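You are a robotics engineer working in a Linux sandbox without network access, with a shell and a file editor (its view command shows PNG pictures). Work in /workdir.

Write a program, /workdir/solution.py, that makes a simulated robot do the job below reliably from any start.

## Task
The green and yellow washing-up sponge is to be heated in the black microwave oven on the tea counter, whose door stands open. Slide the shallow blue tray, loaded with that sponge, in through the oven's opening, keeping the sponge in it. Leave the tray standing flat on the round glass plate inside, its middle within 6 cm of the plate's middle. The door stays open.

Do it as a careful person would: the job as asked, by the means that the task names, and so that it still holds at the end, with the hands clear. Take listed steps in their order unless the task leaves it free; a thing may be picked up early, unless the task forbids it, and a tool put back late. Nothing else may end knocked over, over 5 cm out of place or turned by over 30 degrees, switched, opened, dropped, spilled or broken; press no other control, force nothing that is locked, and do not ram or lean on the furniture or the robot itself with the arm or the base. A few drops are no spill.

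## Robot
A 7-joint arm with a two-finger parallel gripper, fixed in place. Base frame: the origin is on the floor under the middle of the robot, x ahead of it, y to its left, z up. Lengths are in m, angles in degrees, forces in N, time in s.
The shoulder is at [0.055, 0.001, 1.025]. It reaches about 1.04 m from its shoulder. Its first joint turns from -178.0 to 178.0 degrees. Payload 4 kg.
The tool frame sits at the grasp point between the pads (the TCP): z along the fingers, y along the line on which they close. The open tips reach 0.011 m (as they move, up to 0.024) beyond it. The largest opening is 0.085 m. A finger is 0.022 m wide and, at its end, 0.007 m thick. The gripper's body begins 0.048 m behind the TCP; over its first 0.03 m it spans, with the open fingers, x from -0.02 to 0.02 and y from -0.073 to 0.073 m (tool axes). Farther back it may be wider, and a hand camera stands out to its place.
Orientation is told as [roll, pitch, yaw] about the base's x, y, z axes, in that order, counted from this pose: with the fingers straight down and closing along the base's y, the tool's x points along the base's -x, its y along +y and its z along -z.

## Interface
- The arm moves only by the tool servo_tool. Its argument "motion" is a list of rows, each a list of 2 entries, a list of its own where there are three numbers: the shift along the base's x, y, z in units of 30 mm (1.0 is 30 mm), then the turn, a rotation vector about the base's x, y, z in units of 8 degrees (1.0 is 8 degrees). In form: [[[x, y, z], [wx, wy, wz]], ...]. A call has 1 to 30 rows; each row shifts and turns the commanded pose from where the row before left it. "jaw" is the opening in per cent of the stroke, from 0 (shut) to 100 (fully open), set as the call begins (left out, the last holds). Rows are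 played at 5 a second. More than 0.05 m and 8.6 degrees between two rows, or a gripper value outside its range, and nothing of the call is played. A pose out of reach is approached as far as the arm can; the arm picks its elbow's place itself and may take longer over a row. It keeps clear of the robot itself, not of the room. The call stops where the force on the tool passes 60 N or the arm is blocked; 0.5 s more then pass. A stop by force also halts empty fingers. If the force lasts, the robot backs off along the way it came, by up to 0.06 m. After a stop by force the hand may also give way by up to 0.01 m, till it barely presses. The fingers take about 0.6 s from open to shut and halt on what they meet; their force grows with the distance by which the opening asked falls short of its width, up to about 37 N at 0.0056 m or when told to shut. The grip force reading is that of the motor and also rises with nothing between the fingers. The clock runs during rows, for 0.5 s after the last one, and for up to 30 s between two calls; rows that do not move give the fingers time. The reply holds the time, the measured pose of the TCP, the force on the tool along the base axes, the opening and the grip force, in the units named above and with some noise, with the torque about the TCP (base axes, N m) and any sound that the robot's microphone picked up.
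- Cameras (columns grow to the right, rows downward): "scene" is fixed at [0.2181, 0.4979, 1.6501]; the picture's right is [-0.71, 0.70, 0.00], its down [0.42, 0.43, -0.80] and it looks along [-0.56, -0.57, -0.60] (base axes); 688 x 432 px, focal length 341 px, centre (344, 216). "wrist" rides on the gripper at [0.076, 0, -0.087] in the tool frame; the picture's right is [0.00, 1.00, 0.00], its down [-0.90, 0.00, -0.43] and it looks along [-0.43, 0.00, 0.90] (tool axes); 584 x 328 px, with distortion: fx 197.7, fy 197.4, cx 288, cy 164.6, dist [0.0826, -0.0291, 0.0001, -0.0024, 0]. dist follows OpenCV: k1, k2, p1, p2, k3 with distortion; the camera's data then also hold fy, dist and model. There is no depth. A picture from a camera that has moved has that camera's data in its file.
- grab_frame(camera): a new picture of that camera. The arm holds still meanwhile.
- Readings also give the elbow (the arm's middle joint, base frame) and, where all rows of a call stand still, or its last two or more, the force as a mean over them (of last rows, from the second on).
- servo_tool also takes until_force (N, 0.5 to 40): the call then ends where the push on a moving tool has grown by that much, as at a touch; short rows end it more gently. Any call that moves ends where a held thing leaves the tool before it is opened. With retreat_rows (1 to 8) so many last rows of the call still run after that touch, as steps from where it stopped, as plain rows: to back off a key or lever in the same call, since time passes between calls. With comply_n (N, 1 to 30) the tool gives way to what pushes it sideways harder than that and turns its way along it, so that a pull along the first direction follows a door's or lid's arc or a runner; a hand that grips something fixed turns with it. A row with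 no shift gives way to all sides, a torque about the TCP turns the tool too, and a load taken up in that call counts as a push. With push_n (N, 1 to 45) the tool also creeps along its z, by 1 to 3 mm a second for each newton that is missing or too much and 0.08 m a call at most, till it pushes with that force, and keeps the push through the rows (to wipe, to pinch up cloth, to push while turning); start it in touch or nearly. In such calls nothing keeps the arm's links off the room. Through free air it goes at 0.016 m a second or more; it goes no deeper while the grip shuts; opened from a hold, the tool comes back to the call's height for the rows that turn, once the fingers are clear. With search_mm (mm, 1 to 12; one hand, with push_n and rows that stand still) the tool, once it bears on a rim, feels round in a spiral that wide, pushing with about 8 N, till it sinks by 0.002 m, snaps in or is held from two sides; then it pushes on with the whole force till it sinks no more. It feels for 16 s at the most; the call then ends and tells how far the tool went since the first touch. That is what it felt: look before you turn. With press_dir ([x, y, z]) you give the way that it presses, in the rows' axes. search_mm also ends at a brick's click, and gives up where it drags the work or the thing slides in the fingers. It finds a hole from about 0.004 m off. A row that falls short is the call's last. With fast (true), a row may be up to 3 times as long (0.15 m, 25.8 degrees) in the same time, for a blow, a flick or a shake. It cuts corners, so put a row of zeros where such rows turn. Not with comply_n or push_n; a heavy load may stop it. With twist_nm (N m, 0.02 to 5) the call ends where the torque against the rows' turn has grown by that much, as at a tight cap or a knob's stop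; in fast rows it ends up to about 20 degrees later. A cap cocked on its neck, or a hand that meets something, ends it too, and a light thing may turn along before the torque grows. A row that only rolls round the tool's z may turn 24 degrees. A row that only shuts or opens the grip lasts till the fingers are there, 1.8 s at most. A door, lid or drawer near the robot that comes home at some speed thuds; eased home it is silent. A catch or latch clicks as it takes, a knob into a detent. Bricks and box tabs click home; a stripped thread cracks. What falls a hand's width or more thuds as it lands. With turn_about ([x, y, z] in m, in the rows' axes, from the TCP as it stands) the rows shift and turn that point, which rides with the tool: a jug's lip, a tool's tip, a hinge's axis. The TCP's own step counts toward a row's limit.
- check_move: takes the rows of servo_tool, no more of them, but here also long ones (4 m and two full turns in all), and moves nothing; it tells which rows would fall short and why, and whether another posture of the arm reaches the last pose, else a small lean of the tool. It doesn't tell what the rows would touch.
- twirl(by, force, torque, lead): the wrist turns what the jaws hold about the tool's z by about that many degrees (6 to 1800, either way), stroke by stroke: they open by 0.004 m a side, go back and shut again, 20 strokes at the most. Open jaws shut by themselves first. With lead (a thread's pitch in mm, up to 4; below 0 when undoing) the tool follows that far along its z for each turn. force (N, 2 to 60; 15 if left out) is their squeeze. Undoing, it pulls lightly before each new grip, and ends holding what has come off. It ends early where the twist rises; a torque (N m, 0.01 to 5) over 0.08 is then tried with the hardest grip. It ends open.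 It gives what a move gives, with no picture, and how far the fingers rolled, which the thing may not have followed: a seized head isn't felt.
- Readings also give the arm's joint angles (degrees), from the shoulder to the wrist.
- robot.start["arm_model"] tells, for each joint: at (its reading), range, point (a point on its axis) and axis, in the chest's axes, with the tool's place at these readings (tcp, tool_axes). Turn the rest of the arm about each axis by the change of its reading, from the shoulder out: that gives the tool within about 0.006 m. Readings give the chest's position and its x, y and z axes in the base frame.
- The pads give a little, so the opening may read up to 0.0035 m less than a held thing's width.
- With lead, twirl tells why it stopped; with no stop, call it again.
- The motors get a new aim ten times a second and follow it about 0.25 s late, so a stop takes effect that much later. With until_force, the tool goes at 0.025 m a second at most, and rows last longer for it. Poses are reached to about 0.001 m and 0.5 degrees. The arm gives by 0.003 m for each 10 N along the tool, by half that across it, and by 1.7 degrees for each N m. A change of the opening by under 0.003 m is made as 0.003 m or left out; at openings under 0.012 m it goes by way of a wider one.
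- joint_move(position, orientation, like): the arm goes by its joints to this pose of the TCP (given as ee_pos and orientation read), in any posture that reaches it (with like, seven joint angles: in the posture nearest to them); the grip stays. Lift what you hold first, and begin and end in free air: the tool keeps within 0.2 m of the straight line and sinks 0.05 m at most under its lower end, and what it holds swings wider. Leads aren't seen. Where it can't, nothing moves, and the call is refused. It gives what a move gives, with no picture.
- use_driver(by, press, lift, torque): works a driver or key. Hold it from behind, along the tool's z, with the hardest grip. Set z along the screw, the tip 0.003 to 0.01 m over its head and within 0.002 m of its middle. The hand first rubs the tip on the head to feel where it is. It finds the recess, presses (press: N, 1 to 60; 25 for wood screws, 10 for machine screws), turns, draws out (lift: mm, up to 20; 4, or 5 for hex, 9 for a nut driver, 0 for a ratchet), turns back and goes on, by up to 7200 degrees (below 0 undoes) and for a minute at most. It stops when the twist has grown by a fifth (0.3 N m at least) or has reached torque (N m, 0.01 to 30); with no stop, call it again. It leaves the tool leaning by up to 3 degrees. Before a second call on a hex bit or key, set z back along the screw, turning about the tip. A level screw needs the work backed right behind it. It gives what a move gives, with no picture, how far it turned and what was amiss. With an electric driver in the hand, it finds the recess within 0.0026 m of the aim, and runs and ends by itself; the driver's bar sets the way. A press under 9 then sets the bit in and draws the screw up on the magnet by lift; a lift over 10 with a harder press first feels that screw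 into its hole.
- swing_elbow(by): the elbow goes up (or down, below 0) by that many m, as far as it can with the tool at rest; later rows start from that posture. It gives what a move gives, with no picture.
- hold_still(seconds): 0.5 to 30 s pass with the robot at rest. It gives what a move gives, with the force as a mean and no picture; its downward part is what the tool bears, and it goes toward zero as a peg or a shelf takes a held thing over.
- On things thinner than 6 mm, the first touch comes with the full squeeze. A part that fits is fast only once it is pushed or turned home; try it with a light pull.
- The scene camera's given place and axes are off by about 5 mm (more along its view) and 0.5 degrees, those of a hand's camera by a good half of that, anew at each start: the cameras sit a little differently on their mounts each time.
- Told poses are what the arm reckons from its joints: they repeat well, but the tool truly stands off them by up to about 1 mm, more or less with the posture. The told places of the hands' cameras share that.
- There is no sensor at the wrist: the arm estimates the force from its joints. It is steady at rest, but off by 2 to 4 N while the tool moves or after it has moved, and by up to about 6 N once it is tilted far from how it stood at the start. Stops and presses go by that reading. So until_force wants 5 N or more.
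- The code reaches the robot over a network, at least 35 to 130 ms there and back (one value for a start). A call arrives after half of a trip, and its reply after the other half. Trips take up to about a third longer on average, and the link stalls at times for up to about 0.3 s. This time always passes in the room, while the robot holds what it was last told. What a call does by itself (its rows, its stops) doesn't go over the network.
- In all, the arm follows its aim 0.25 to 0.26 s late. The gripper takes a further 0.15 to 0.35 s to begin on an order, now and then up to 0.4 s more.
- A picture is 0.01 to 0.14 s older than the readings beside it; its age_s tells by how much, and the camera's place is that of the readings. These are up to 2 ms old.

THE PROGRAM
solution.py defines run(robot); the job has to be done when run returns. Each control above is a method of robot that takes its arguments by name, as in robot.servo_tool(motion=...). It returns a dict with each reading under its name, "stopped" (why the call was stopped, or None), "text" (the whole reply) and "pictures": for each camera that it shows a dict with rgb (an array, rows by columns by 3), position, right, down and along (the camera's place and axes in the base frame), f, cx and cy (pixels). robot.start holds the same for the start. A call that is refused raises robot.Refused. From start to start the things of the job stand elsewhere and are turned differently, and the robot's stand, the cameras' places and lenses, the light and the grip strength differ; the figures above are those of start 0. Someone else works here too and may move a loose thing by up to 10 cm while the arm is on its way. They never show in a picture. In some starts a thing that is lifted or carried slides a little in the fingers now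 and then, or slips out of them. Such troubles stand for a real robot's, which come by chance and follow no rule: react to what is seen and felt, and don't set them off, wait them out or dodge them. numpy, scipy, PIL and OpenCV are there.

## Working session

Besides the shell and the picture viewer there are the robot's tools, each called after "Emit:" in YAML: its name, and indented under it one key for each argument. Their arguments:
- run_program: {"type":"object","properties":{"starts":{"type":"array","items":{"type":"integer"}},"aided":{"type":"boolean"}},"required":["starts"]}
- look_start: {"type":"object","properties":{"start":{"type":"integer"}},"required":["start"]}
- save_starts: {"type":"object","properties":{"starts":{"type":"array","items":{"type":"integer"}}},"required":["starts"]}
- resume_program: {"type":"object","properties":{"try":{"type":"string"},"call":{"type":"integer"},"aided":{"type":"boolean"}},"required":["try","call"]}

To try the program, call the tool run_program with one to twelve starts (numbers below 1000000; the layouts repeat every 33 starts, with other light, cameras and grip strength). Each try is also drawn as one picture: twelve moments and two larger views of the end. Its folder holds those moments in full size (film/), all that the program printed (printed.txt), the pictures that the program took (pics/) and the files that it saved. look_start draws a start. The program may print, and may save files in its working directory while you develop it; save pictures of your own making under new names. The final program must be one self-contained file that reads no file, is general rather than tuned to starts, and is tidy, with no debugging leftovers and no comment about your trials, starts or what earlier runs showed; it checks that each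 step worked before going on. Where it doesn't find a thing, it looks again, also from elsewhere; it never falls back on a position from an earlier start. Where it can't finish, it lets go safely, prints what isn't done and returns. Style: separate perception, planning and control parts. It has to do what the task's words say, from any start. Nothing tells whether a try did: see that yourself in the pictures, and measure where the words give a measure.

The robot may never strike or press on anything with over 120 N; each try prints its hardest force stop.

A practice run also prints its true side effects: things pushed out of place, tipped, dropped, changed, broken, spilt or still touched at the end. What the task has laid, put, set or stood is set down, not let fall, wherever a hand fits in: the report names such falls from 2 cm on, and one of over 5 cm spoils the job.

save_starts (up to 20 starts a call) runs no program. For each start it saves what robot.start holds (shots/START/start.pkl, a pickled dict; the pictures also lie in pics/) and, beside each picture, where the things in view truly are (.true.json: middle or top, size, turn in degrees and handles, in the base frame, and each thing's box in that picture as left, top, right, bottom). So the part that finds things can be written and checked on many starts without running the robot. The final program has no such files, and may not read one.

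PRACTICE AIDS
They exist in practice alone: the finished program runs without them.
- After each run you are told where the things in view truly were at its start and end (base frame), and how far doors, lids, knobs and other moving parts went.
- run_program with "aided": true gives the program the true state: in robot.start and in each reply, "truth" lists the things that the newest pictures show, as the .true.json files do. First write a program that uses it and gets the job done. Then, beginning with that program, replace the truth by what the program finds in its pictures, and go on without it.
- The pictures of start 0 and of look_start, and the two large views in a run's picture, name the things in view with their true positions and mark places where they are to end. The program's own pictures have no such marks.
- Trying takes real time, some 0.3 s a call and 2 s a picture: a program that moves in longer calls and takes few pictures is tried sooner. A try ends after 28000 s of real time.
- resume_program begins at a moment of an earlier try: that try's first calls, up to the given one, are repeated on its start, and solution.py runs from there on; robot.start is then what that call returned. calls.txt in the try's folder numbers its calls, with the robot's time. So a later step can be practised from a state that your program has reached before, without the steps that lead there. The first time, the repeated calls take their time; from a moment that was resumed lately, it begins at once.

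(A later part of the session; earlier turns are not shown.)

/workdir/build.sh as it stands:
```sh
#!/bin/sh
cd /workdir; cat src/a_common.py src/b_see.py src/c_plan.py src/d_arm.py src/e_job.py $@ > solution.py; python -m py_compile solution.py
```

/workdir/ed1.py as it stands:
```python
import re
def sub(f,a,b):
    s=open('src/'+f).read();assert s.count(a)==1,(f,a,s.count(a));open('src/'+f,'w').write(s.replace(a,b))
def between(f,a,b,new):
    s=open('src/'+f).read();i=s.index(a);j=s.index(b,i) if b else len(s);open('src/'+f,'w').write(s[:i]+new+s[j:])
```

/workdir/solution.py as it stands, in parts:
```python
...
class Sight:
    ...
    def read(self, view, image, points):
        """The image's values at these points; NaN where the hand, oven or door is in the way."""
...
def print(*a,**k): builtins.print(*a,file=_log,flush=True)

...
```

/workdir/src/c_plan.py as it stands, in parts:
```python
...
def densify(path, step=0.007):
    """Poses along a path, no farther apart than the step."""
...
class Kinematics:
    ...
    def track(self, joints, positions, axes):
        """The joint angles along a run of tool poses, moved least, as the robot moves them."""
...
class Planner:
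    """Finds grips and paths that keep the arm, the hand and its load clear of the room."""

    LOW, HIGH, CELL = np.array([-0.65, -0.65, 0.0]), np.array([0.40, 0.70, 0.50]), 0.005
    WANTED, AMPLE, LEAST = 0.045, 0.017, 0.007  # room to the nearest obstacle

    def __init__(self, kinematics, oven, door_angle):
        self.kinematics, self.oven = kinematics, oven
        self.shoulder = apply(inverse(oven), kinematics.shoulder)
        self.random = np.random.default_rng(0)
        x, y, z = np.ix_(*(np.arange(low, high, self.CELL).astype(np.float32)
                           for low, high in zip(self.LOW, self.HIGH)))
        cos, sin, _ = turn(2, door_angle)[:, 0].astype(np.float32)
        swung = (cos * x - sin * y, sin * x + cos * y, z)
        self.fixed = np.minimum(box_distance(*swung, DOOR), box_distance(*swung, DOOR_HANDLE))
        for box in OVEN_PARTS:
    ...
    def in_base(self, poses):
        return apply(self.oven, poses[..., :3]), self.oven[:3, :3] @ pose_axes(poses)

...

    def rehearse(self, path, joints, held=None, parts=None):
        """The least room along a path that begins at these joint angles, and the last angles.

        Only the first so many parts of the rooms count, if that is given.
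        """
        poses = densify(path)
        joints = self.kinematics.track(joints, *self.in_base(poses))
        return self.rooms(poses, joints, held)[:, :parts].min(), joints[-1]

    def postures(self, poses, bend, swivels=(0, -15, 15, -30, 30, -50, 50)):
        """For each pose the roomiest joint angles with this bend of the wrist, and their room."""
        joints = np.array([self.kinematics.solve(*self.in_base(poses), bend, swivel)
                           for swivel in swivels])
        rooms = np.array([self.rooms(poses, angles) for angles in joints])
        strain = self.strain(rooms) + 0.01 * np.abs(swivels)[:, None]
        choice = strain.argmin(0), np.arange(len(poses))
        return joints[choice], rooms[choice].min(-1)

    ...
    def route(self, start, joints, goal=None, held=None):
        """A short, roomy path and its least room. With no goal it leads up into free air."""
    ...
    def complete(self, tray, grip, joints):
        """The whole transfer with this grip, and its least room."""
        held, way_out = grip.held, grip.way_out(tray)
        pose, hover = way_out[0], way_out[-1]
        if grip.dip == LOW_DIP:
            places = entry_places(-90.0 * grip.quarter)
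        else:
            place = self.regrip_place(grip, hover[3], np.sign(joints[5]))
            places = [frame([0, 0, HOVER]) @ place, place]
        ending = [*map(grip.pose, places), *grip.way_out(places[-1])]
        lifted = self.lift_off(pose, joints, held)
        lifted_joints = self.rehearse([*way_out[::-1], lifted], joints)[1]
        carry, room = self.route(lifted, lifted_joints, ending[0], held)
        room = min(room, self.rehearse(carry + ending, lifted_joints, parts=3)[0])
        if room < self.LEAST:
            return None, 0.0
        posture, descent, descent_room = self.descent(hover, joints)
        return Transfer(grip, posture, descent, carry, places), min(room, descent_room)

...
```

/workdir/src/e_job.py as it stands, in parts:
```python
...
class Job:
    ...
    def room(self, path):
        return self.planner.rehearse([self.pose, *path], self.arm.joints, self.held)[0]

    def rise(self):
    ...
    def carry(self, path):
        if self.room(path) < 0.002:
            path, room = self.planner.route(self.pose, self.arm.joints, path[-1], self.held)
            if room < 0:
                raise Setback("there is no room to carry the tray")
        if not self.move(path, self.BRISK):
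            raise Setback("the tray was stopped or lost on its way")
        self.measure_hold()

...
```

```bash
cd /workdir && python - <<'E'
from ed1 import *
between('c_plan.py','    def rehearse(self','    def postures(self','''    def rehearse(self, path, joints, held=None, slack=(0,) * 6):
        """The least room along a path that begins at these joint angles, and the last angles."""
        poses = densify(path)
        joints = self.kinematics.track(joints, *self.in_base(poses))
        rooms = self.rooms(poses, joints, held).min(0)
        return (rooms + slack[:len(rooms)]).min(), joints[-1]

''')
sub('c_plan.py','lifted_joints, parts=3)','lifted_joints, slack=self.ARM_ONLY)')
sub('c_plan.py','''0.007  # room to the nearest obstacle
''','''0.007  # room to the nearest obstacle
    ARM_ONLY = (0, 0, 0, 1, 1, 1)  # slack on the parts of the rooms that leaves out hand and load
    UNDER_WAY = (0, 0.02, 0, 0, 0, 0)  # the robot itself steers its elbow a little off the mast
''')
sub('e_job.py','''        return self.planner.rehearse([self.pose, *path], self.arm.joints, self.held)[0]
''','''        path = [self.pose, *path]
        return self.planner.rehearse(path, self.arm.joints, self.held, Planner.UNDER_WAY)[0]
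''')
sub('e_job.py','''            path, room = self.planner.route(self.pose, self.arm.joints, path[-1], self.held)
            if room < 0:''','''            path, _ = self.planner.route(self.pose, self.arm.joints, path[-1], self.held)
            if self.room(path) < 0:''')
E
./build.sh && awk 'length>100{print FILENAME":"FNR": "length}' solution.py; wc -l solution.py; python - <<'E'
import ast,re,collections
s=open('/workdir/solution.py').read();t=ast.parse(s)
words=collections.Counter(n.id for n in ast.walk(t) if isinstance(n,ast.Name) and isinstance(n.ctx,ast.Load))
words.update(n.attr for n in ast.walk(t) if isinstance(n,ast.Attribute) and isinstance(n.ctx,ast.Load))
defs=[n.name for n in ast.walk(t) if isinstance(n,(ast.FunctionDef,ast.ClassDef))]+[n.id for n in ast.walk(t) if isinstance(n,ast.Name) and isinstance(n.ctx,ast.Store)]+[n.attr for n in ast.walk(t) if isinstance(n,ast.Attribute) and isinstance(n.ctx,ast.Store)]+[a.asname or a.name for n in ast.walk(t) if isinstance(n,(ast.Import,ast.ImportFrom)) for a in n.names]
print('unused',sorted({d for d in defs if not words[d]}))
for f in ast.walk(t):
    if isinstance(f,ast.FunctionDef):
        used={n.id for n in ast.walk(f) if isinstance(n,ast.Name) and isinstance(n.ctx,ast.Load)}
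        u=[a for a in [x.arg for x in f.args.args]+[n.id for n in ast.walk(f) if isinstance(n,ast.Name) and isinstance(n.ctx,ast.Store)] if a not in used and a not in('_',)]
        if u: print(f.name,u)
print(re.findall(r'.*(?:open\(|pickle|truth|print\().*',s))
E
```

```text
solution.py:194: 101
solution.py:252: 101
solution.py:711: 101
solution.py:821: 102
solution.py:953: 101
solution.py:1206: 101
1467 solution.py
unused ['_', '__init__', 'run']
sample ['self']
['        print(f"Not done: the loaded tray is not in place on the oven\'s plate: {reason}.")', '        print(f"Done: the tray stands {100 * off_plate(job.tray):.1f} cm from the plate\'s middle.")']
```

```bash
cd /workdir && ./build.sh && for n in 194 252 711 821 953 1206; do sed -n "${n}p" solution.py; done; tail -12 solution.py
```

```text
        self.blue, self.bluish = (np.uint8((blue - red > least * (blue + red + 20)) & (blue > green))
    """Marks to be found in an image; "placed" maps a fit's values to their frame in the camera's."""
        return not np.any((np.abs(points[..., 1]) < 0.018) & (np.linalg.norm(points, axis=2) < 0.03))
        """Along the last axis, the room of: joints, arm to mast, arm, hand, hand to counter, load."""
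        steps = [pose + np.r_[turn(2, angle) @ [0.06, 0, 0], 0, 0, 0] for angle in range(0, 360, 45)]
        """Go straight up to this far over the oven's top, if need be with the elbow off the mast."""
            self.rise()


def run(robot):
    job = Job(robot)
    try:
        job.do()
    except (Unfinished, robot.Refused) as reason:
        print(f"Not done: the loaded tray is not in place on the oven's plate: {reason}.")
        job.let_go()
    else:
        print(f"Done: the tray stands {100 * off_plate(job.tray):.1f} cm from the plate's middle.")
```

```bash
cd /workdir && ls && cat build.sh && wc -l src/*.py && awk 'length>100{print FILENAME": "FNR": "length}' src/[a-e]_*.py
```

```text
__pycache__
a.log
b.log
base.py
build.sh
dev.py
e1.py
e2.py
e3.py
e4.py
e5.py
e6.py
ed1.py
ex1.py
fits.pkl
g1.py
g2.py
g3.py
g4.py
g5.py
g6.py
geo.py
lastsn.py
lg.sh
mont.py
mounts.pkl
o1.txt
o2.txt
old
p1.py
p2.py
p3.py
p4.py
p5.py
p6.py
p7.py
p8.py
p9.py
pics
q1.py
q10.py
q11.py
q12.py
q13.py
q14.py
q2.py
q3.py
q4.py
q5.py
q6.py
q7.py
q8.py
q9.py
q9_0.pkl
q9_1.pkl
runs
shots
showsn.py
sm.py
solution.py
sp.py
src
start0
t1.py
t10.log
t10.py
t11.py
t12.py
t2.py
t3.py
t4.py
t5.py
t6.py
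t7.py
t8.py
t9.py
tab.py
tab2.py
v
#!/bin/sh
cd /workdir; cat src/a_common.py src/b_see.py src/c_plan.py src/d_arm.py src/e_job.py $@ > solution.py; python -m py_compile solution.py
  125 src/a_common.py
  402 src/b_see.py
  514 src/c_plan.py
   88 src/d_arm.py
  338 src/e_job.py
   61 src/x_aided.py
   22 src/x_probe.py
    3 src/y_exp.py
   55 src/z_dev.py
 1608 total
src/b_see.py: 69: 101
src/b_see.py: 127: 101
src/c_plan.py: 184: 101
src/c_plan.py: 294: 102
src/c_plan.py: 426: 101
src/e_job.py: 77: 101
```

```bash
cd /workdir && cat src/a_common.py src/e_job.py
```

```text
"""Put the blue tray with the sponge on the glass plate of the open microwave oven.

The hand pinches a side wall of the tray at a low dip, so that hand and camera fit through the
opening. Lengths are in m and angles in degrees; a "frame" is a 4 x 4 rigid transform.
"""
import copy
import itertools
from dataclasses import dataclass
from functools import partial

import cv2
import numpy as np
from numpy.lib.stride_tricks import sliding_window_view
from scipy import ndimage
from scipy.optimize import least_squares
from scipy.spatial import KDTree
from scipy.spatial.transform import Rotation

# ======================================================================================
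# Geometry and the shapes of the things
# ======================================================================================


def turn(axis, degrees):
    """Rotation matrices about axis 0, 1 or 2 for an angle or an array of angles."""
    angle = np.radians(degrees)
    i, j = (axis + 1) % 3, (axis + 2) % 3
    matrix = np.zeros(np.shape(angle) + (3, 3))
    matrix[..., axis, axis] = 1
    matrix[..., i, i] = matrix[..., j, j] = np.cos(angle)
    matrix[..., j, i] = np.sin(angle)
    matrix[..., i, j] = -matrix[..., j, i]
    return matrix


def frame(position, axes=np.eye(3)):
    result = np.eye(4)
    result[:3, :3], result[:3, 3] = axes, position
    return result


def level_frame(position, yaw):
    return frame(position, turn(2, yaw))


def apply(transform, points):
    return np.asarray(points, float) @ transform[:3, :3].T + transform[:3, 3]


def inverse(transform):
    return np.linalg.inv(transform)


def wrap(degrees):
    return (degrees + 180) % 360 - 180


def yaw_of(transform):
    return np.degrees(np.arctan2(transform[1, 0], transform[0, 0]))


def tilt_of(transform):
    return np.degrees(np.arccos(min(transform[2, 2], 1)))


def level_grid(x, y, z):
    """The points at one height for all pairs of these x and y."""
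    return np.stack(np.broadcast_arrays(x[:, None], y, z), -1)


def corners(box):
    """The eight corners of a box given as its x, y and z ranges."""
    return np.array(list(itertools.product(*box)), float)


# Oven frame: origin on the counter under the door's hinge, x into the oven, y to the left.
COUNTER_HEIGHT, COUNTER_EDGE = 0.90, -0.21
OVEN_FRONT, OVEN_BACK, OVEN_RIGHT, OVEN_BOTTOM, OVEN_TOP = 0.0305, 0.355, -0.4555, 0.014, 0.268
OPENING_Y, OPENING_Z = (-0.331, -0.030), (0.038, 0.242)
LINING_LEFT, LINING_TOP = -0.010, 0.258  # outer edges of the pale band round the opening
BODY = ((OVEN_FRONT, OVEN_BACK), (OVEN_RIGHT, 0.0), (OVEN_BOTTOM, OVEN_TOP))
PANEL = ((0.001, OVEN_FRONT), (OVEN_RIGHT, -0.348), (OVEN_BOTTOM, OVEN_TOP))
DIALS = ((-0.030, 0.001), (-0.425, -0.380), (0.075, 0.215))
DOOR = ((0.0005, 0.028), (-0.343, 0.0), (0.015, 0.267))
DOOR_HANDLE = ((-0.047, 0.0), (-0.326, -0.309), (0.055, 0.227))
DOOR_OPEN = 100.0
PLATE_MIDDLE, PLATE_RADIUS = np.array([0.179, -0.181, 0.052]), 0.135
OVEN_PARTS = [PANEL, DIALS,
              (BODY[0], BODY[1], (-0.1, OPENING_Z[0])),
              (BODY[0], BODY[1], (OPENING_Z[1], OVEN_TOP)),
              (BODY[0], (OVEN_RIGHT, OPENING_Y[0]), (0, OVEN_TOP)),
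              (BODY[0], (OPENING_Y[1], 0), (0, OVEN_TOP)),
              ((OVEN_BACK - 0.035, OVEN_BACK), BODY[1], (0, OVEN_TOP)),
              ((PLATE_MIDDLE[0] - PLATE_RADIUS, OVEN_BACK), BODY[1], (0, PLATE_MIDDLE[2]))]

# Tray frame: origin in the middle of its underside, x along its length.
TRAY_HALF, TRAY_HEIGHT, TRAY_WALL = np.array([0.08, 0.06]), 0.03, 0.004
TRAY = ((-0.08, 0.08), (-0.06, 0.06), (0.0, TRAY_HEIGHT))
TRAY_OUTLINE = ((-0.0825, 0.0825), (-0.06, 0.06), (0.006, 0.029))  # with the lips at its ends
SPONGE_HALF, SPONGE_TOP = np.array([0.0475, 0.0325]), 0.035
HAND_CAMERA = np.array([0.076, 0.0, -0.087])  # in the tool frame
AJAR = 0.017  # opening of the jaws that straddles a wall of the tray beside the sponge


def is_inside(tray):
    x, y, z = tray[:3, 3]
    return x > OVEN_FRONT and OPENING_Y[0] < y < OPENING_Y[1] and z < OPENING_Z[1]


def crosses_sill(tray):
    nose = apply(tray, corners(TRAY))[:, 0].max()
    return nose > OVEN_FRONT + 0.008 and OPENING_Y[0] < tray[1, 3] < OPENING_Y[1]


def is_before_oven(tray):
    return OVEN_RIGHT < tray[1, 3] < 0 and not is_inside(tray)


def off_plate(tray):
    return np.linalg.norm(tray[:2, 3] - PLATE_MIDDLE[:2])


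def displacement(first, second):
    """How far any corner of the tray lies apart between two of its frames."""
    return np.linalg.norm(apply(first, corners(TRAY)) - apply(second, corners(TRAY)), axis=1).max()


class Setback(Exception):
    """A step did not work; the job goes on with a new look from above."""


class Unfinished(Exception):
    """The job cannot be carried on; the message says why."""


class Job:
    """The steps of the job, each checked before the next."""

    BRISK, CAREFUL, CREEP, GENTLE = 0.12, 0.05, 0.025, 0.015  # speeds in m/s
    OVERVIEW = np.array([0.0, -5, 0, 75, 0, 56, 0])  # a posture high over everything
    BEARINGS = (-170, 45)  # of that posture; farther left it comes near the mast
    # Where to look for the tray: beside the door, before the oven, farther off, in the oven.
    SPOTS = [frame(point) for point in ((-0.06, 0.16, 0), (-0.08, -0.18, 0), (0.10, 0.22, 0),
                                        (-0.06, 0.40, 0), PLATE_MIDDLE)]
    PEEK = np.array([-0.08, -0.15, 0.16, 0, LOW_DIP, 0])  # a pose that looks into the oven

    def __init__(self, robot):
        self.arm, self.kinematics = Arm(robot), Kinematics(robot.start)
        self.mount = np.eye(4)
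        self.oven = self.sight = self.planner = None
        self.tray = None  # its frame, where it last stood
        self.sponge = None  # its frame in the tray's
        self.grip = None
        self.held = None  # the tray's frame in the tool's, while it is held

    def do(self):
        self.find_oven()
        trouble, lost = "it stays short of the plate's middle", True
        for _ in range(10):
            try:
                if lost:
                    self.find_tray()
                if off_plate(self.tray) < 0.04 and tilt_of(self.tray) < 5:
                    return self.rise()
                if is_inside(self.tray):
                    self.push_in()
                else:
                    self.transfer()
                lost = False
            except Setback as setback:
                trouble, lost = setback, True
                self.let_go()
        raise Unfinished(trouble)

    # ---- moving

    @property
    def tool(self):
        return inverse(self.oven) @ self.arm.tool

    @property
    def pose(self):
        return frame_pose(self.tool)

    def move(self, path, speed, **options):
        poses = densify([self.pose, *path], 0.03)[1:]
        return self.arm.follow([self.oven @ pose_frame(pose) for pose in poses], speed, **options)

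    def room(self, path):
        path = [self.pose, *path]
        return self.planner.rehearse(path, self.arm.joints, self.held, Planner.UNDER_WAY)[0]

    def rise(self):
        if self.pose[2] < OVERHEAD - 0.01:
            self.move(self.planner.route(self.pose, self.arm.joints)[0], self.BRISK)

    def bearing(self, point):
        x, y = point[:2] - self.kinematics.shoulder[:2]
        return np.degrees(np.arctan2(y, x))

    def climb(self, height):
        """Go straight up to this far over the oven's top, if need be with the elbow off the mast."""
        goal = self.arm.tool
        goal[2, 3] = max(goal[2, 3], COUNTER_HEIGHT + OVEN_TOP + height)
        self.arm.follow([goal], self.BRISK)
        side = np.sign(wrap(self.bearing(MAST_AXIS) - self.arm.joints[0]))
        postures = (self.kinematics.solve(goal[:3, 3], goal[:3, :3], 1, side * swivel)
                    for swivel in range(15, 70, 10))
        return self.arm.is_at(goal) or any(self.arm.take_posture(goal, each) for each in postures)

    def raise_hand(self):
        """Bring the hand into free air; a wrist that is bent to its end is unbent on the way."""
        if not (self.climb(0.072) or (self.climb(0.035)
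                                      and self.swing(self.arm.joints - [0, 0, 0, 0, 0, 35, 0]))):
            raise Unfinished("the hand could not be raised for a look round")

    def swing(self, joints):
        clear = self.planner is None or self.planner.swing_room(self.arm.joints, joints) > 0.015
        return clear and self.arm.take_posture(self.kinematics.tool(joints), joints)

    def take_overview(self, bearing):
        return self.swing(np.r_[np.clip(wrap(bearing), *self.BEARINGS), self.OVERVIEW[1:]])

    def take_posture(self, joints):
        """Rise and swing to these joint angles, if need be by way of the high posture."""
        self.rise()
        return self.swing(joints) or (self.take_overview(self.bearing(self.oven[:3, 3]))
                                      and self.swing(joints))

    def descend(self, posture, path):
        """Take the posture and follow the path down from it; False if there is no room for that."""
        if not self.take_posture(posture) or self.room(path) < 0.004:
            return False
        if not self.move(path, self.BRISK):
            raise Setback("the hand was stopped on its way down")
        return True

    def approach(self, pose):
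        """Go to a pose before the opening: straight if there is room, else from above."""
        if self.pose[2] < OPENING_Z[1] and self.room([pose]) > Planner.LEAST:
            return self.move([pose], self.CAREFUL)
        for bend in (-1, 1):
            joints, _ = self.planner.postures(pose[None], bend)
            if self.descend(*self.planner.descent(pose, joints[0])[:2]):
                return True
        return False

    def take_lookout(self, eye, target):
        return any(map(self.take_posture, self.planner.viewpoints(eye, target, self.arm.joints)))

    def face(self, place):
        """Bring the hand camera to where it would see a tray at this place."""
        if is_inside(place):
            return self.approach(self.PEEK)
        target = place[:3, 3]
        return self.take_lookout(target + [-0.11, -0.08 * (target[1] > 0), 0.40], target)

    # ---- looking

    def look(self):
        picture = self.arm.picture("wrist")
        return View(picture, self.arm.tool, self.mount)

    def adopt_oven(self, views, guess):
        """Fit the oven to the views, and take it as known if it fits."""
        oven, door_angle, mount, share = fit_oven(views, guess)
        if share > 0.55:
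            self.oven, self.mount, self.sight = oven, mount, Sight(oven, door_angle)
            self.planner = Planner(self.kinematics, oven, door_angle)
        return share > 0.55

    def find_oven(self):
        """Look round from high up till the oven is seen, then measure it from close by."""
        self.raise_hand()
        self.arm.open_to(AJAR)
        shoulder, first, views = self.kinematics.shoulder, self.bearing(self.arm.tool[:3, 3]), []
        for sweep in (0, -45, 45, -90, 90, -135, 135):
            if not self.take_overview(first + sweep):
                continue
            views.append(self.look())
            guess, _ = search_oven([View(self.arm.picture("scene")), *views], shoulder)
            if self.take_overview(self.bearing(apply(guess, PLATE_MIDDLE))):
                views.append(self.look())
            guess, score = search_oven(views[-2:], shoulder)
            if score > 0.2 and self.adopt_oven(views, guess):
                close = []
                if self.take_lookout((-0.17, -0.18, 0.37), (0.04, -0.20, 0.15)):
                    close.append(self.look())
                if self.face(self.SPOTS[0]):
                    close.append(self.look())
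                if close and self.adopt_oven(views + close, self.oven):
                    return
        raise Unfinished("the open oven was not found")

    def adopt_tray(self, view, tray, last_sponge=None):
        """Take this frame as the tray's, if there is one and the sponge is in it."""
        sponge = None if tray is None else self.sight.find_sponge(view, tray, last_sponge)
        if sponge is not None:
            self.tray, self.sponge = tray, sponge
        return sponge is not None

    def find_tray(self):
        """Look for the tray from here and then from elsewhere, and map the things around it."""
        last = [] if self.tray is None else [self.tray]
        for spot in (None, *last, *self.SPOTS):
            if spot is not None and not self.face(spot):
                continue
            view = self.look()
            tray = self.sight.find_tray(view)
            if tray is not None and not self.sight.is_central(view, tray) and self.face(tray):
                view = self.look()
                tray = self.sight.find_tray(view)
            if self.adopt_tray(view, tray):
                return None if is_inside(tray) else self.map_clutter(view)
        raise Unfinished("the tray was not found with the sponge in it")

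    def map_clutter(self, view):
        views = [view]
        for step in self.planner.sidesteps(self.pose, self.arm.joints):
            self.move([step], self.BRISK)
            views.append(self.look())
        self.planner.set_clutter(self.sight.clutter(views, self.tray))

    def confirm_tray(self, expected, leeway):
        """Measure the standing tray anew; it has to be within the leeway of its expected frame."""
        view = self.look()
        tray = self.sight.find_tray(view)
        if tray is not None and abs(wrap(yaw_of(tray) - yaw_of(expected))) > 90:
            tray = tray @ level_frame([0, 0, 0], 180)
        if not self.adopt_tray(view, tray, self.sponge) or displacement(tray, expected) > leeway:
            raise Setback("the loaded tray is not where it was expected")

    def measure_hold(self):
        """Measure how the tray sits in the fingers; return how far it has sunk there."""
        if not self.arm.pinches_wall:
            raise Setback("the tray slipped out of the fingers")
        view = self.look()
        tray = self.sight.find_held_tray(view, self.tool @ self.grip.held)
        if tray is None:
            raise Setback("the tray is not seen in the hand as it should be")
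        self.held = inverse(self.tool) @ tray
        return (inverse(self.held) - inverse(self.grip.held))[2, 3]

    # ---- handling the tray

    def transfer(self):
        """Lift the tray once: into the oven, or to where it can be gripped for that."""
        for transfer in self.planner.transfers(self.tray):
            if self.descend(transfer.posture, transfer.descent):
                break
        else:
            raise Setback("no grip on the tray has room")
        self.grip, place = transfer.grip, transfer.places[-1]
        self.pick_up(transfer.carry[0])
        self.carry(transfer.carry[1:])
        if is_inside(place):
            place = self.slide_in(transfer.places[1:])
        self.set_down(place)
        self.confirm_tray(place, 0.05)

    def pick_up(self, lifted):
        """Pinch the tray and lift it to this pose; take it anew if it slips or sinks far."""
        planned = self.tray
        for _ in range(4):
            self.confirm_tray(planned, 0.015)
            if not self.grip.spares(self.sponge):
                self.push_sponge_aside()
                self.confirm_tray(planned, 0.015)
            way_in = self.grip.way_out(self.tray)[::-1]
            self.move(way_in, self.CREEP, until_force=10)
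            if self.pose[2] < way_in[-1][2] + 0.005:
                self.arm.open_to(0)
            if self.arm.pinches_wall:
                self.held = self.grip.held
                if (self.move([lifted], self.CAREFUL) and self.arm.pinches_wall
                        and self.measure_hold() < 0.010):
                    return
            self.set_down(self.tray)
        raise Setback("the tray does not stay in the fingers")

    def push_sponge_aside(self):
        self.arm.open_to(0)
        swept = self.move(self.grip.sweep(self.tray), self.GENTLE, until_force=10)
        self.arm.open_to(AJAR)
        if not swept:
            raise Setback("the sponge lies in the fingers' way")

    def carry(self, path):
        if self.room(path) < 0.002:
            path, _ = self.planner.route(self.pose, self.arm.joints, path[-1], self.held)
            if self.room(path) < 0:
                raise Setback("there is no room to carry the tray")
        if not self.move(path, self.BRISK):
            raise Setback("the tray was stopped or lost on its way")
        self.measure_hold()

    def slide_in(self, places):
        """Pass the tray through the opening, as far as the hand fits; return its place there."""
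        if self.move([holding(place, self.held) for place in places[:2]], self.CAREFUL):
            self.measure_hold()
            glides = [[shifted(holding(place, self.held), up=height) for place in places[2:]]
                      for height in (0.010, 0.008, 0.006, 0.004)]
            glide = max(glides, key=self.room)
            if self.room(glide) > 0.0025:
                self.move(glide, self.CREEP, until_force=10)
        self.measure_hold()
        place = place_on_plate(self.tool @ self.held)
        if place is None:
            raise Setback("the tray was stopped in the opening")
        return place

    def push_in(self):
        """Push the tray, which stands on the plate, on toward the middle."""
        path = push_path(self.tray)
        if not self.approach(path[0]) or self.room(path) < 0.002:
            raise Setback("there is no room to push the tray")
        self.move(path, self.CREEP, until_force=10)
        self.move([shifted(self.pose, -0.02), path[0]], self.CAREFUL)
        self.confirm_tray(self.tray, PLATE_RADIUS)

    def set_down(self, place):
        """Lower the tray, if it is still held, till it stands; open the jaws and draw them away."""
        if self.arm.pinches_wall:
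            goal = shifted(holding(place, self.held), up=-0.0015)
            for force in (6, 12):
                self.move([goal], self.GENTLE, until_force=force)
                if self.pose[2] < goal[2] + 0.004:
                    break
        self.tray, self.held = place, None
        self.arm.open_to(AJAR)
        way_out = self.grip.way_out(place, self.pose)
        if not self.move(way_out, self.CREEP, until_force=12):
            self.move([shifted(self.pose, -0.01), way_out[-1]], self.CREEP)

    def let_go(self):
        """Put a held tray on the nearest safe place, and bring the hand up into free air."""
        if self.held is not None:
            tray = self.tool @ self.held
            place = place_on_plate(tray)
            if place is None and self.arm.pinches_wall:
                place = self.tray if tray[1, 3] > 0 else self.planner.regrip_place(
                    self.grip, self.pose[3], np.sign(self.arm.joints[5]))
                over = shifted(holding(place, self.held), up=HOVER)
                path, _ = self.planner.route(self.pose, self.arm.joints, over, self.held)
                self.move(path, self.CAREFUL)
            if place is None:
                self.held = None
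                self.arm.open_to(AJAR)
            else:
                self.set_down(place)
        if self.planner is not None:
            self.rise()


def run(robot):
    job = Job(robot)
    try:
        job.do()
    except (Unfinished, robot.Refused) as reason:
        print(f"Not done: the loaded tray is not in place on the oven's plate: {reason}.")
        job.let_go()
    else:
        print(f"Done: the tray stands {100 * off_plate(job.tray):.1f} cm from the plate's middle.")
```

```bash
cd /workdir && cat src/b_see.py src/d_arm.py
```

```text
# ======================================================================================
# Perception. "Marks" lie on the edges of a shape; each is three points: one on the edge,
# one a little farther along it and one a little inside.
# ======================================================================================

# The right half of the hand, with the jaws ajar, as (y, z) in mm on the fingers' upper plane:
# its rough outline, and its straight edges as their two ends and a point on their dark side.
HAND_OUTLINE = [(68, -72), (39, -19), (23, -18), (21, 11), (15, 22)]
HAND_EDGES = [((56.9, -51.6), (40.6, -23.3), (30, -45)), ((37.5, -19.2), (32.5, -20), (35, -30)),
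              ((20.5, -13), (20.6, 8), (10, 0)), ((15.1, -12), (15.2, 10), (25, 0)),
              ((15, -13), (10, -13), (12, -25)), ((8, -33), (7.2, -48), (20, -40))]
MOUNT_SPREAD = [0.003, 0.003, 0.003, 0.25, 0.25, 0.25]  # of the hand camera about its told place


def on_fingers(points, side):
    return np.array([(11, side * y, z) for y, z in points]) / 1000


def edge_marks(first, last, inside, spacing):
    first, last = np.asarray(first, float), np.asarray(last, float)
    count = max(int(np.linalg.norm(last - first) / spacing), 2)
    points = np.linspace(first, last, count + 2)[1:-1]
    return np.stack([points, points + 0.01 * (last - first), points + 0.01 * (inside - points)], 1)


def outline_marks(box, eye, spacing):
    """Marks on the edges that bound a box as it is seen from the eye."""
    box = np.array(box)
    facing = np.stack([eye < box[:, 0], eye > box[:, 1]], 1)
    marks = [np.zeros((0, 3, 3))]
    for axis, first, second in itertools.product(range(3), (0, 1), (0, 1)):
        i, j = (axis + 1) % 3, (axis + 2) % 3
        if facing[i, first] != facing[j, second]:
            ends = box.T.copy()
            ends[:, i], ends[:, j] = box[i, first], box[j, second]
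            marks.append(edge_marks(*ends, box.mean(1), spacing))
    return np.concatenate(marks)


def hides(box, eye, points, margin):
    """Whether the box, grown by the margin, lies between the eye and each point."""
    ends = (np.transpose(box) + [[-margin], [margin]] - eye) / (points - eye + 1e-9)[..., None, :]
    near, far = ends.min(-2).max(-1), ends.max(-2).min(-1)
    return (near < far) & (near < 1) & (far > 0)


def nudge(values):
    """The frame of a small shift (three values) and turn (three more)."""
    return frame(values[:3], Rotation.from_rotvec(values[3:6], degrees=True).as_matrix())


class View:
    """A picture and its camera. For the hand camera, "tool" is the tool's frame at that time."""

    def __init__(self, picture, tool=None, mount=np.eye(4)):
        axes = np.transpose([picture[key] for key in ("right", "down", "along")])
        self.told, self.tool = frame(picture["position"], axes), tool
        self.focal = np.array([picture["f"], picture.get("fy", picture["f"])])
        self.centre = np.array([picture["cx"], picture["cy"]]) - 0.5
        self.distortion = np.array(picture.get("dist", np.zeros(5)), float)
        rgb = cv2.GaussianBlur(np.float32(picture["rgb"]), (0, 0), 0.7)
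        grey = rgb.mean(2)
        white = np.median(rgb[grey >= np.percentile(grey, 75)], axis=0)
        self.rgb = rgb * (180 / (white + 1))
        red, green, blue = np.moveaxis(self.rgb, -1, 0)
        self.darkness, self.blueness = -(red + green + blue) / 3, blue - red
        self.blue, self.bluish = (np.uint8((blue - red > least * (blue + red + 20)) & (blue > green))
                                  for least in (0.3, 0.12))
        self.green = np.uint8((green - blue > 0.12 * (green + blue + 20)) & (green > 0.9 * red))
        self.remount(mount)

    def remount(self, mount):
        """Take the camera to sit off its told place by this frame, and blank out the hand."""
        self.camera = self.told @ mount
        self.free = np.ones_like(self.blue)
        if self.tool is not None:
            hand = np.r_[on_fingers(HAND_OUTLINE, 1), on_fingers(HAND_OUTLINE[::-1], -1)]
            cv2.fillPoly(self.free, [np.int32(self.pixels(apply(self.tool, hand)))], 0)
            self.free = cv2.erode(self.free, np.ones((11, 11), np.uint8))

    def project(self, points):
        """Pixels of points given in the camera's frame."""
        flat = points[..., :2] / np.maximum(points[..., 2:], 1e-3)
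        square = np.minimum((flat * flat).sum(-1, keepdims=True), 3.2)
        k1, k2, p1, p2, _ = self.distortion
        skew = np.clip(2 * flat @ [[p2], [p1]], -0.1, 0.1)
        bent = flat * (1 + k1 * square + k2 * square ** 2 + skew) + square * [p2, p1]
        return bent * self.focal + self.centre

    def pixels(self, points):
        return self.project(apply(inverse(self.camera), points))

    def rays(self, pixels):
        flat = cv2.undistortPoints(((pixels - self.centre) / self.focal).reshape(-1, 1, 2),
                                   np.eye(3), self.distortion).reshape(pixels.shape)
        return flat @ self.camera[:3, :2].T + self.camera[:3, 2]

    def sample(self, image, pixels, order=0):
        return ndimage.map_coordinates(image, np.moveaxis(pixels[..., ::-1], -1, 0), order=order)

    def find_edges(self, image, marks, reach):
        """Near each mark (camera frame), where the image rises most toward the inside.

        Returns those pixels, the edges' normals, which marks are in view and which were found.
        """
        pixels, along, inside = np.moveaxis(self.project(marks), 1, 0)
        normals = (along - pixels)[:, ::-1] * [1, -1]
        normals *= np.sign((normals * (inside - pixels)).sum(1, keepdims=True))
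        normals /= np.linalg.norm(normals, axis=1, keepdims=True) + 1e-12
        offsets = np.arange(-reach - 1.5, reach + 1.6, 0.5)
        line = pixels[:, None] + offsets[:, None] * normals[:, None]
        values, free = self.sample(image, line, 1), self.sample(self.free, line)
        rise = (values[:, 4:] - values[:, :-4]) * (free[:, 4:] & free[:, :-4])
        offsets = offsets[2:-2]
        best = (rise * (1 - 0.5 * (offsets / reach) ** 2))[:, 1:-1].argmax(1) + 1
        before, peak, after = (rise[np.arange(len(best)), best + step] for step in (-1, 0, 1))
        fine = np.clip((after - before) / np.maximum(2 * peak - before - after, 1e-6), -1, 1) / 4
        in_view = self.sample(self.free, pixels) > 0
        found = in_view & (np.minimum(before, after) > 10)
        return pixels + (offsets[best] + fine)[:, None] * normals, normals, in_view, found


@dataclass
class Outline:
    """Marks to be found in an image; "placed" maps a fit's values to their frame in the camera's."""
    view: View
    image: np.ndarray
    marks: np.ndarray
    placed: callable

    def search(self, values, reach):
        pixels, normals, in_view, found = self.view.find_edges(
            self.image, apply(self.placed(values), self.marks), reach)
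        self.points, self.pixels, self.normals = self.marks[found, 0], pixels[found], normals[found]
        self.count = in_view.sum()

    def misses(self, values):
        pixels = self.view.project(apply(self.placed(values), self.points))
        return ((pixels - self.pixels) * self.normals).sum(1)


def fit_edges(outlines_at, spread, reaches, gaps_at=lambda values: ()):
    """Values, likely to lie within the spread, that lay outlines on edges and close the gaps.

    Also returns how many marks then lie on an edge, and how many are in view.
    """
    def errors(values, outlines, scale):
        misses = np.concatenate([outline.misses(values) for outline in outlines]) / scale
        return np.r_[np.sign(misses) * np.sqrt(np.log1p(misses ** 2)), 2 * values / spread,
                     np.divide(gaps_at(values), 0.0005)]

    values = np.zeros(len(spread))
    for reach in reaches:
        outlines = outlines_at(values)
        for outline in outlines:
            outline.search(values, reach)
        values = least_squares(errors, values, x_scale=spread, args=(outlines, reach / 4),
                               max_nfev=15).x
    hits = sum((np.abs(outline.misses(values)) < 1.5).sum() for outline in outlines)
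    return values, hits, sum(outline.count for outline in outlines)


def door_frame(oven, angle):
    return oven @ level_frame([0, 0, 0], -angle)


def hand_outline(views):
    """The fingers' edges in the mean of these views, placed by a nudge of the camera."""
    marks = np.concatenate([edge_marks(*on_fingers(edge, side), 0.0015)
                            for edge in HAND_EDGES for side in (1, -1)])
    bare = copy.copy(views[0])
    bare.free = np.ones_like(bare.free)
    return Outline(bare, np.mean([view.darkness for view in views], 0), marks,
                   lambda values: inverse(bare.told @ nudge(values)) @ bare.tool)


def search_oven(views, shoulder, cell=0.008):
    """The oven frame at which the dark top of oven and door stands out best, and how well."""
    ring = np.array([(OVEN_FRONT, PANEL[1][1], 0), (OVEN_FRONT, 0, 0), (OVEN_BACK, 0, 0),
                     (OVEN_BACK, OVEN_RIGHT, 0), (0, OVEN_RIGHT, 0)])
    door = apply(door_frame(np.eye(4), DOOR_OPEN), corners(DOOR)[[0, 2, 6, 4]])
    dark, light = [], []
    for first, last in [*zip(ring, ring[1:]), door[:2], door[2:]]:
        outward = turn(2, 90) @ (last - first) / np.linalg.norm(last - first)
        points = edge_marks(first, last, first, 0.03)[:, 0]
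        dark.extend(points - 0.012 * outward)
        light.extend(points + 0.014 * outward)
    span = np.arange(-1.3, 1.3, cell)
    plane = level_grid(span + shoulder[0], span + shoulder[1], COUNTER_HEIGHT + OVEN_TOP)
    maps = []
    for view in views:
        pixels = view.pixels(plane)
        shade = np.log(15 - view.sample(view.darkness, pixels, 1))
        maps.append(np.where(view.sample(view.free, pixels), shade, np.nan))
    middle = 1.3 / cell
    low, size = np.array([0.30, -0.15]), np.int32(np.array([0.55, 0.85]) / cell)
    starts = np.int32(np.round((np.array([dark, light])[..., :2] + low) / cell + middle))
    best = -np.inf, None
    for yaw in np.arange(-180, 180, 2.0):
        score = np.zeros(size, np.float32)
        for image in maps:
            turned = cv2.warpAffine(image, cv2.getRotationMatrix2D((middle, middle), -yaw, 1),
                                    image.shape)
            inside, outside = sliding_window_view(turned, size)[starts[..., 0], starts[..., 1]]
            score += np.nansum(np.clip(outside - inside, -0.2, 0.7) - 0.15, 0)
        if score.max() > best[0]:
            place = low + cell * np.array(np.unravel_index(score.argmax(), size))
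            origin = np.r_[shoulder[:2], 0] + turn(2, yaw) @ [*place, COUNTER_HEIGHT]
            best = score.max(), level_frame(origin, yaw)
    return best[1], best[0] / len(dark)


def oven_marks(eye, door_angle):
    """Marks on those edges of the oven (its frame) and the door (its own) that the eye sees."""
    door = door_frame(np.eye(4), door_angle)
    body, panel = outline_marks(BODY, eye, 0.012), outline_marks(PANEL, eye, 0.012)
    corner = np.array([OVEN_FRONT, LINING_LEFT, LINING_TOP])
    own = np.concatenate([
        body[(body[:, 0, 0] > OVEN_FRONT) | (body[:, 0, 2] > OVEN_BOTTOM)],
        panel[panel[:, 0, 2] < OVEN_TOP],
        edge_marks(corner, corner - [0, 0.32, 0], corner + [0, 0, 0.1], 0.012),
        edge_marks(corner, corner - [0, 0, 0.22], corner + [0, 0.1, 0], 0.012)])
    doors = outline_marks(DOOR, apply(inverse(door), eye), 0.012)

    def seen(points):
        return ~(hides(BODY, eye, points, -0.001) | hides(PANEL, eye, points, -0.001)
                 | hides(DOOR, apply(inverse(door), eye), apply(inverse(door), points), -0.001))

    return own[seen(own[:, 0])], doors[seen(apply(door, doors[:, 0]))]


def fit_oven(views, guess):
    """The oven's frame, its door's angle, the hand camera's mount and the share of edges found."""
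    def unpack(values):
        return guess @ level_frame(values[6:9], values[9]), DOOR_OPEN + values[10], nudge(values)

    def placed(view, on_door, values):
        oven, angle, mount = unpack(values)
        return inverse(view.told @ mount) @ (door_frame(oven, angle) if on_door else oven)

    def outlines_at(values):
        outlines = [hand]
        for view in views:
            eye = inverse(placed(view, False, values))[:3, 3]
            outlines += [Outline(view, view.darkness, marks, partial(placed, view, on_door))
                         for on_door, marks in enumerate(oven_marks(eye, unpack(values)[1]))]
        return outlines

    hand = hand_outline(views)
    spread = np.r_[MOUNT_SPREAD, 0.05, 0.05, 0.01, 5, 3]
    values, hits, count = fit_edges(outlines_at, spread, (20, 14, 10, 6, 4, 2.5))
    return *unpack(values), (hits - hand.count) / max(count - hand.count, 60)


def match_rectangle(grid, half, bands):
    """The level frame of the rectangle that fits best on a grid of points, and its score.

    A band is a map of evidence on the grid, and from where to where beyond the rim it counts.
    """
    cell = grid[0, 1, 1] - grid[0, 0, 1]
    reach = int(np.linalg.norm(half + 0.015) / cell)
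    span = cell * np.arange(-reach, reach + 1)
    best = None, -np.inf
    for yaw in np.arange(-90, 90, 3.0):
        beyond = (np.abs(level_grid(span, span, 0) @ turn(2, yaw))[..., :2] - half).max(-1)
        score = np.zeros(grid.shape[:2])
        for evidence, first, last in bands:
            zone = (first < beyond) & (beyond < last)
            score += cv2.filter2D(np.nan_to_num(evidence), -1, zone / zone.sum(),
                                  borderType=cv2.BORDER_CONSTANT)
        if score.max() > best[1]:
            best = level_frame(grid.reshape(-1, 3)[score.argmax()], yaw), score.max()
    return best


def leaning_gaps(tray):
    """How far a leaning tray is over the counter, and over the edge of the plate or the sill."""
    rim = PLATE_MIDDLE - turn(2, np.arange(-60, 61, 3.0))[..., 0] * PLATE_RADIUS
    sill = level_grid(np.array([OVEN_FRONT]), np.linspace(*OPENING_Y, 60), OPENING_Z[0])[0]
    points = apply(inverse(tray), np.r_[rim, sill])
    beside = np.maximum(np.abs(points[:, :2]) - TRAY_HALF, 0).sum(1)
    return apply(tray, corners(TRAY))[:, 2].min(), (2 * beside - points[:, 2]).min()


class Sight:
    """Finds the tray, the sponge and other loose things, once the oven is known, in its frame."""

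    LEAST_SHARE = 0.7  # of the tray's outline that has to be found

    def __init__(self, oven, door_angle):
        self.oven, self.to_door = oven, inverse(door_frame(np.eye(4), door_angle))

    def read(self, view, image, points):
        """The image's values at these points; NaN where the hand, oven or door is in the way."""
        pixels = view.pixels(apply(self.oven, points))
        seen = view.sample(view.free, pixels) > 0
        eye, ends = apply(inverse(self.oven), view.camera[:3, 3]), points[seen]
        hidden = hides(DOOR, apply(self.to_door, eye), apply(self.to_door, ends), 0.002)
        for box in OVEN_PARTS:
            hidden |= hides(box, eye, ends, 0.002)
        seen[seen] = ~hidden
        return np.where(seen, view.sample(image, pixels), np.nan)

    def fit_tray(self, view, guess, spread, reach, gaps=lambda tray: ()):
        """The tray's frame near the guess, and the share of its outline that is found there."""
        def placed(values):
            return inverse(view.camera) @ self.oven @ guess @ nudge(values)

        def outlines_at(values):
            marks = outline_marks(TRAY_OUTLINE, inverse(placed(values))[:3, 3], 0.004)
            seen = self.read(view, view.free, apply(guess @ nudge(values), marks[:, 0])) > 0
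            return [Outline(view, view.blueness, marks[seen], placed)]

        values, hits, count = fit_edges(outlines_at, np.array(spread), np.geomspace(reach, 2.5, 5),
                                        lambda values: gaps(guess @ nudge(values)))
        return guess @ nudge(values), hits / max(count, 28)

    def search_tray(self, view, support):
        """The tray's rough frame wherever it rests on the plane of this frame, or None."""
        grid = level_grid(np.arange(-0.35, 0.40, 0.004), np.arange(-0.60, 0.70, 0.004), 0)
        rim, foot = (apply(support, grid + [0, 0, height]) for height in (TRAY_HEIGHT, 0.004))
        blue = self.read(view, view.blue, rim)
        guess, score = match_rectangle(grid, TRAY_HALF, [
            (2 * self.read(view, view.bluish | view.green, rim) - 1, -1, 0), (blue, -0.01, 0),
            (-blue * self.read(view, view.blue, foot), 0.003, 0.013)])
        return support @ guess if score > 0.5 else None

    def find_tray(self, view):
        """The frame of the tray on the counter, on the plate or leaning on its edge, or None."""
        flat = partial(self.fit_tray, spread=[0.02, 0.02, 0.0004, 0.1, 0.1, 10], reach=8)
        aslant = partial(flat, spread=[0.02, 0.02, 0.02, 10, 10, 10], gaps=leaning_gaps)
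        best, needed = None, self.LEAST_SHARE
        for support, fit, possible in (
                (np.eye(4), flat, lambda tray: not crosses_sill(tray)),
                (frame([0, 0, PLATE_MIDDLE[2]]), flat, is_inside),
                (frame(PLATE_MIDDLE - [PLATE_RADIUS, 0, 0], turn(1, -24)), aslant, crosses_sill)):
            guess = self.search_tray(view, support) if needed < 1 else None
            if guess is not None and possible(guess):
                tray, share = fit(view, guess)
                if share >= needed:
                    best, needed = tray, share + 0.08
        return best

    def find_held_tray(self, view, gripped):
        """The frame of the tray in the hand, where it may have sunk since it was gripped."""
        closing = np.abs(view.tool[:3, 1] @ (self.oven @ gripped)[:3, :3]) > 0.5
        spread = [0.003, 0.003, 0.03, *np.where(closing, 12, [2.5, 2.5, 0.5])]
        fits = (self.fit_tray(view, gripped @ frame([0, 0, -sunk]), spread, 28)
                for sunk in (0, 0.012, 0.024))
        return next((tray for tray, share in fits if share >= self.LEAST_SHARE), None)

    def find_sponge(self, view, tray, last=None):
        """The frame of the sponge's green top in the tray's frame, or None if it is not there.

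        Where the view is blocked, its last such frame counts a little.
        """
        span = np.arange(-0.11, 0.11, 0.002)
        grid = level_grid(span, span, SPONGE_TOP)
        evidence = 2 * self.read(view, view.green, apply(tray, grid)) - 1
        if last is not None:
            covered = (np.abs(apply(inverse(last), grid)[..., :2]) < SPONGE_HALF).all(-1)
            evidence = np.where(np.isnan(evidence), 0.2 * covered, evidence)
        evidence[(np.abs(grid[..., :2]) > TRAY_HALF).any(-1)] = -1
        sponge, score = match_rectangle(grid, SPONGE_HALF, [(evidence, -1, 0)])
        return sponge if score > 0.1 else None

    def is_central(self, view, tray):
        """Whether the view shows the whole tray and what stands around it."""
        around = view.pixels(apply(self.oven @ tray, corners(TRAY) * [1.8, 2.4, 2]))
        return ((around > 0).all() and (around < view.free.shape[::-1]).all()
                and (self.read(view, view.free, apply(tray, corners(TRAY)[1::2])) > 0).sum() >= 3)

    def clutter(self, views, tray):
        """Points of the other things on the counter, from edges matched between close views."""
        first, heights = views[0], np.arange(-0.02, 0.25, 0.005)
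        edges = cv2.Canny(np.uint8(np.clip(first.rgb, 0, 255)), 30, 60) & first.free
        cover = first.pixels(apply(self.oven @ tray, 1.12 * corners(TRAY)))
        cv2.fillConvexPoly(edges, cv2.convexHull(np.int32(cover)), 0)
        patch = np.array(list(itertools.product((0, -2, 2, -4, 4), repeat=2)))
        eye = apply(inverse(self.oven), first.camera[:3, 3])
        pixels = np.argwhere(edges)[:, None, ::-1] + patch
        rays = first.rays(pixels) @ self.oven[:3, :3]
        rays /= np.minimum(rays[..., 2:], -0.1)
        feet = eye + rays[:, 0] * (0.005 - eye[2])
        wanted = (self.read(first, first.free, feet) > 0) & (feet[:, 0] > COUNTER_EDGE + 0.01)
        pixels, rays = pixels[wanted], rays[wanted]

        def colours(view, pixels):
            values = cv2.remap(view.rgb, np.float32(pixels), None, cv2.INTER_LINEAR)
            return values - 0.7 * values.mean(1, keepdims=True)

        own = colours(first, pixels)
        costs = np.array([
            np.mean([np.abs(colours(view, view.pixels(points)) - own).mean((1, 2))
                     for view in views[1:]], 0)
            for points in (apply(self.oven, eye + rays * (height - eye[2])) for height in heights)])
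        points = eye + rays[:, 0] * (heights[costs.argmin(0), None] - eye[2])
        contrast = np.minimum(own.std(1).mean(1), costs[heights < 0.011].min(0))
        points = points[(costs.min(0) < 0.4 * contrast) & (points[:, 2] < heights[-2])]
        return points[KDTree(points).query_ball_point(points, 0.012, return_length=True) >= 6]


# ======================================================================================
# Control
# ======================================================================================


class Arm:
    """Moves the tool through frames given in the base frame and keeps the last readings."""

    ROW_TIME, SHIFT_UNIT, TURN_UNIT, STROKE = 0.2, 0.03, 8.0, 0.085
    REST = [[0, 0, 0], [0, 0, 0]]

    def __init__(self, robot):
        self.robot, self.reading = robot, robot.start

    @property
    def tool(self):
        axes = Rotation.from_euler("xyz", self.reading["orientation"], True).as_matrix()
        return frame(self.reading["ee_pos"], axes @ np.diag([-1.0, 1, -1]))

    @property
    def joints(self):
        return np.array(self.reading["joint angles"])

    @property
    def pinches_wall(self):
        return 0.3 * TRAY_WALL < self.reading["gripper_width"] < 2 * TRAY_WALL

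    @staticmethod
    def change(first, second):
        twist = Rotation.from_matrix(second[:3, :3] @ first[:3, :3].T).as_rotvec(degrees=True)
        return second[:3, 3] - first[:3, 3], twist

    def rows(self, frames):
        steps = [self.change(*pair) for pair in zip([self.tool, *frames], frames)]
        return [[(shift / self.SHIFT_UNIT).tolist(), (twist / self.TURN_UNIT).tolist()]
                for shift, twist in steps]

    def is_at(self, goal, slack=1.0):
        shift, twist = self.change(self.tool, goal)
        return np.linalg.norm(shift) < 0.005 * slack and np.linalg.norm(twist) < 2 * slack

    def timed(self, frames, speed):
        """One frame for each row, with a soft start and a soft end."""
        frames = [self.tool, *frames]
        steps = [self.change(*pair) for pair in zip(frames, frames[1:])]
        marks = np.cumsum([0] + [max(np.linalg.norm(shift), 0.005 * np.linalg.norm(twist), 1e-6)
                                 for shift, twist in steps])
        count = int(marks[-1] / (speed * self.ROW_TIME)) + 3
        pace = np.minimum(np.minimum(np.arange(count), np.arange(count)[::-1]) + 1, 3)
        result = []
        for place in np.interp(np.cumsum(pace) / pace.sum() * marks[-1], marks, range(len(marks))):
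            leg = min(int(place), len(steps) - 1)
            shift, twist = (part * (place - leg) for part in steps[leg])
            axes = Rotation.from_rotvec(twist, degrees=True).as_matrix() @ frames[leg][:3, :3]
            result.append(frame(frames[leg][:3, 3] + shift, axes))
        return result

    def follow(self, frames, speed, **options):
        """Go through the frames; tell whether the last one was reached without a stop."""
        frames = self.timed(frames, speed)
        for first in range(0, len(frames), 30):
            part = frames[first:first + 30]
            self.reading = self.robot.servo_tool(motion=self.rows(part), **options)
            if self.reading["stopped"] or not self.is_at(part[-1]):
                return False
        return True

    def take_posture(self, goal, joints):
        """Go by the joints; tell whether the goal was reached."""
        angles = Rotation.from_matrix(goal[:3, :3] @ np.diag([-1.0, 1, -1])).as_euler("xyz", True)
        try:
            self.reading = self.robot.joint_move(
                position=goal[:3, 3].tolist(), orientation=angles.tolist(), like=joints.tolist())
        except self.robot.Refused:
            return False
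        return self.is_at(goal, 2)

    def open_to(self, opening):
        self.reading = self.robot.servo_tool(motion=[self.REST] * 4,
                                             jaw=100 * opening / self.STROKE)

    def picture(self, camera="wrist"):
        reply = self.robot.grab_frame(camera=camera)
        if "ee_pos" in reply:
            self.reading = reply
        return reply["pictures"][camera]
```

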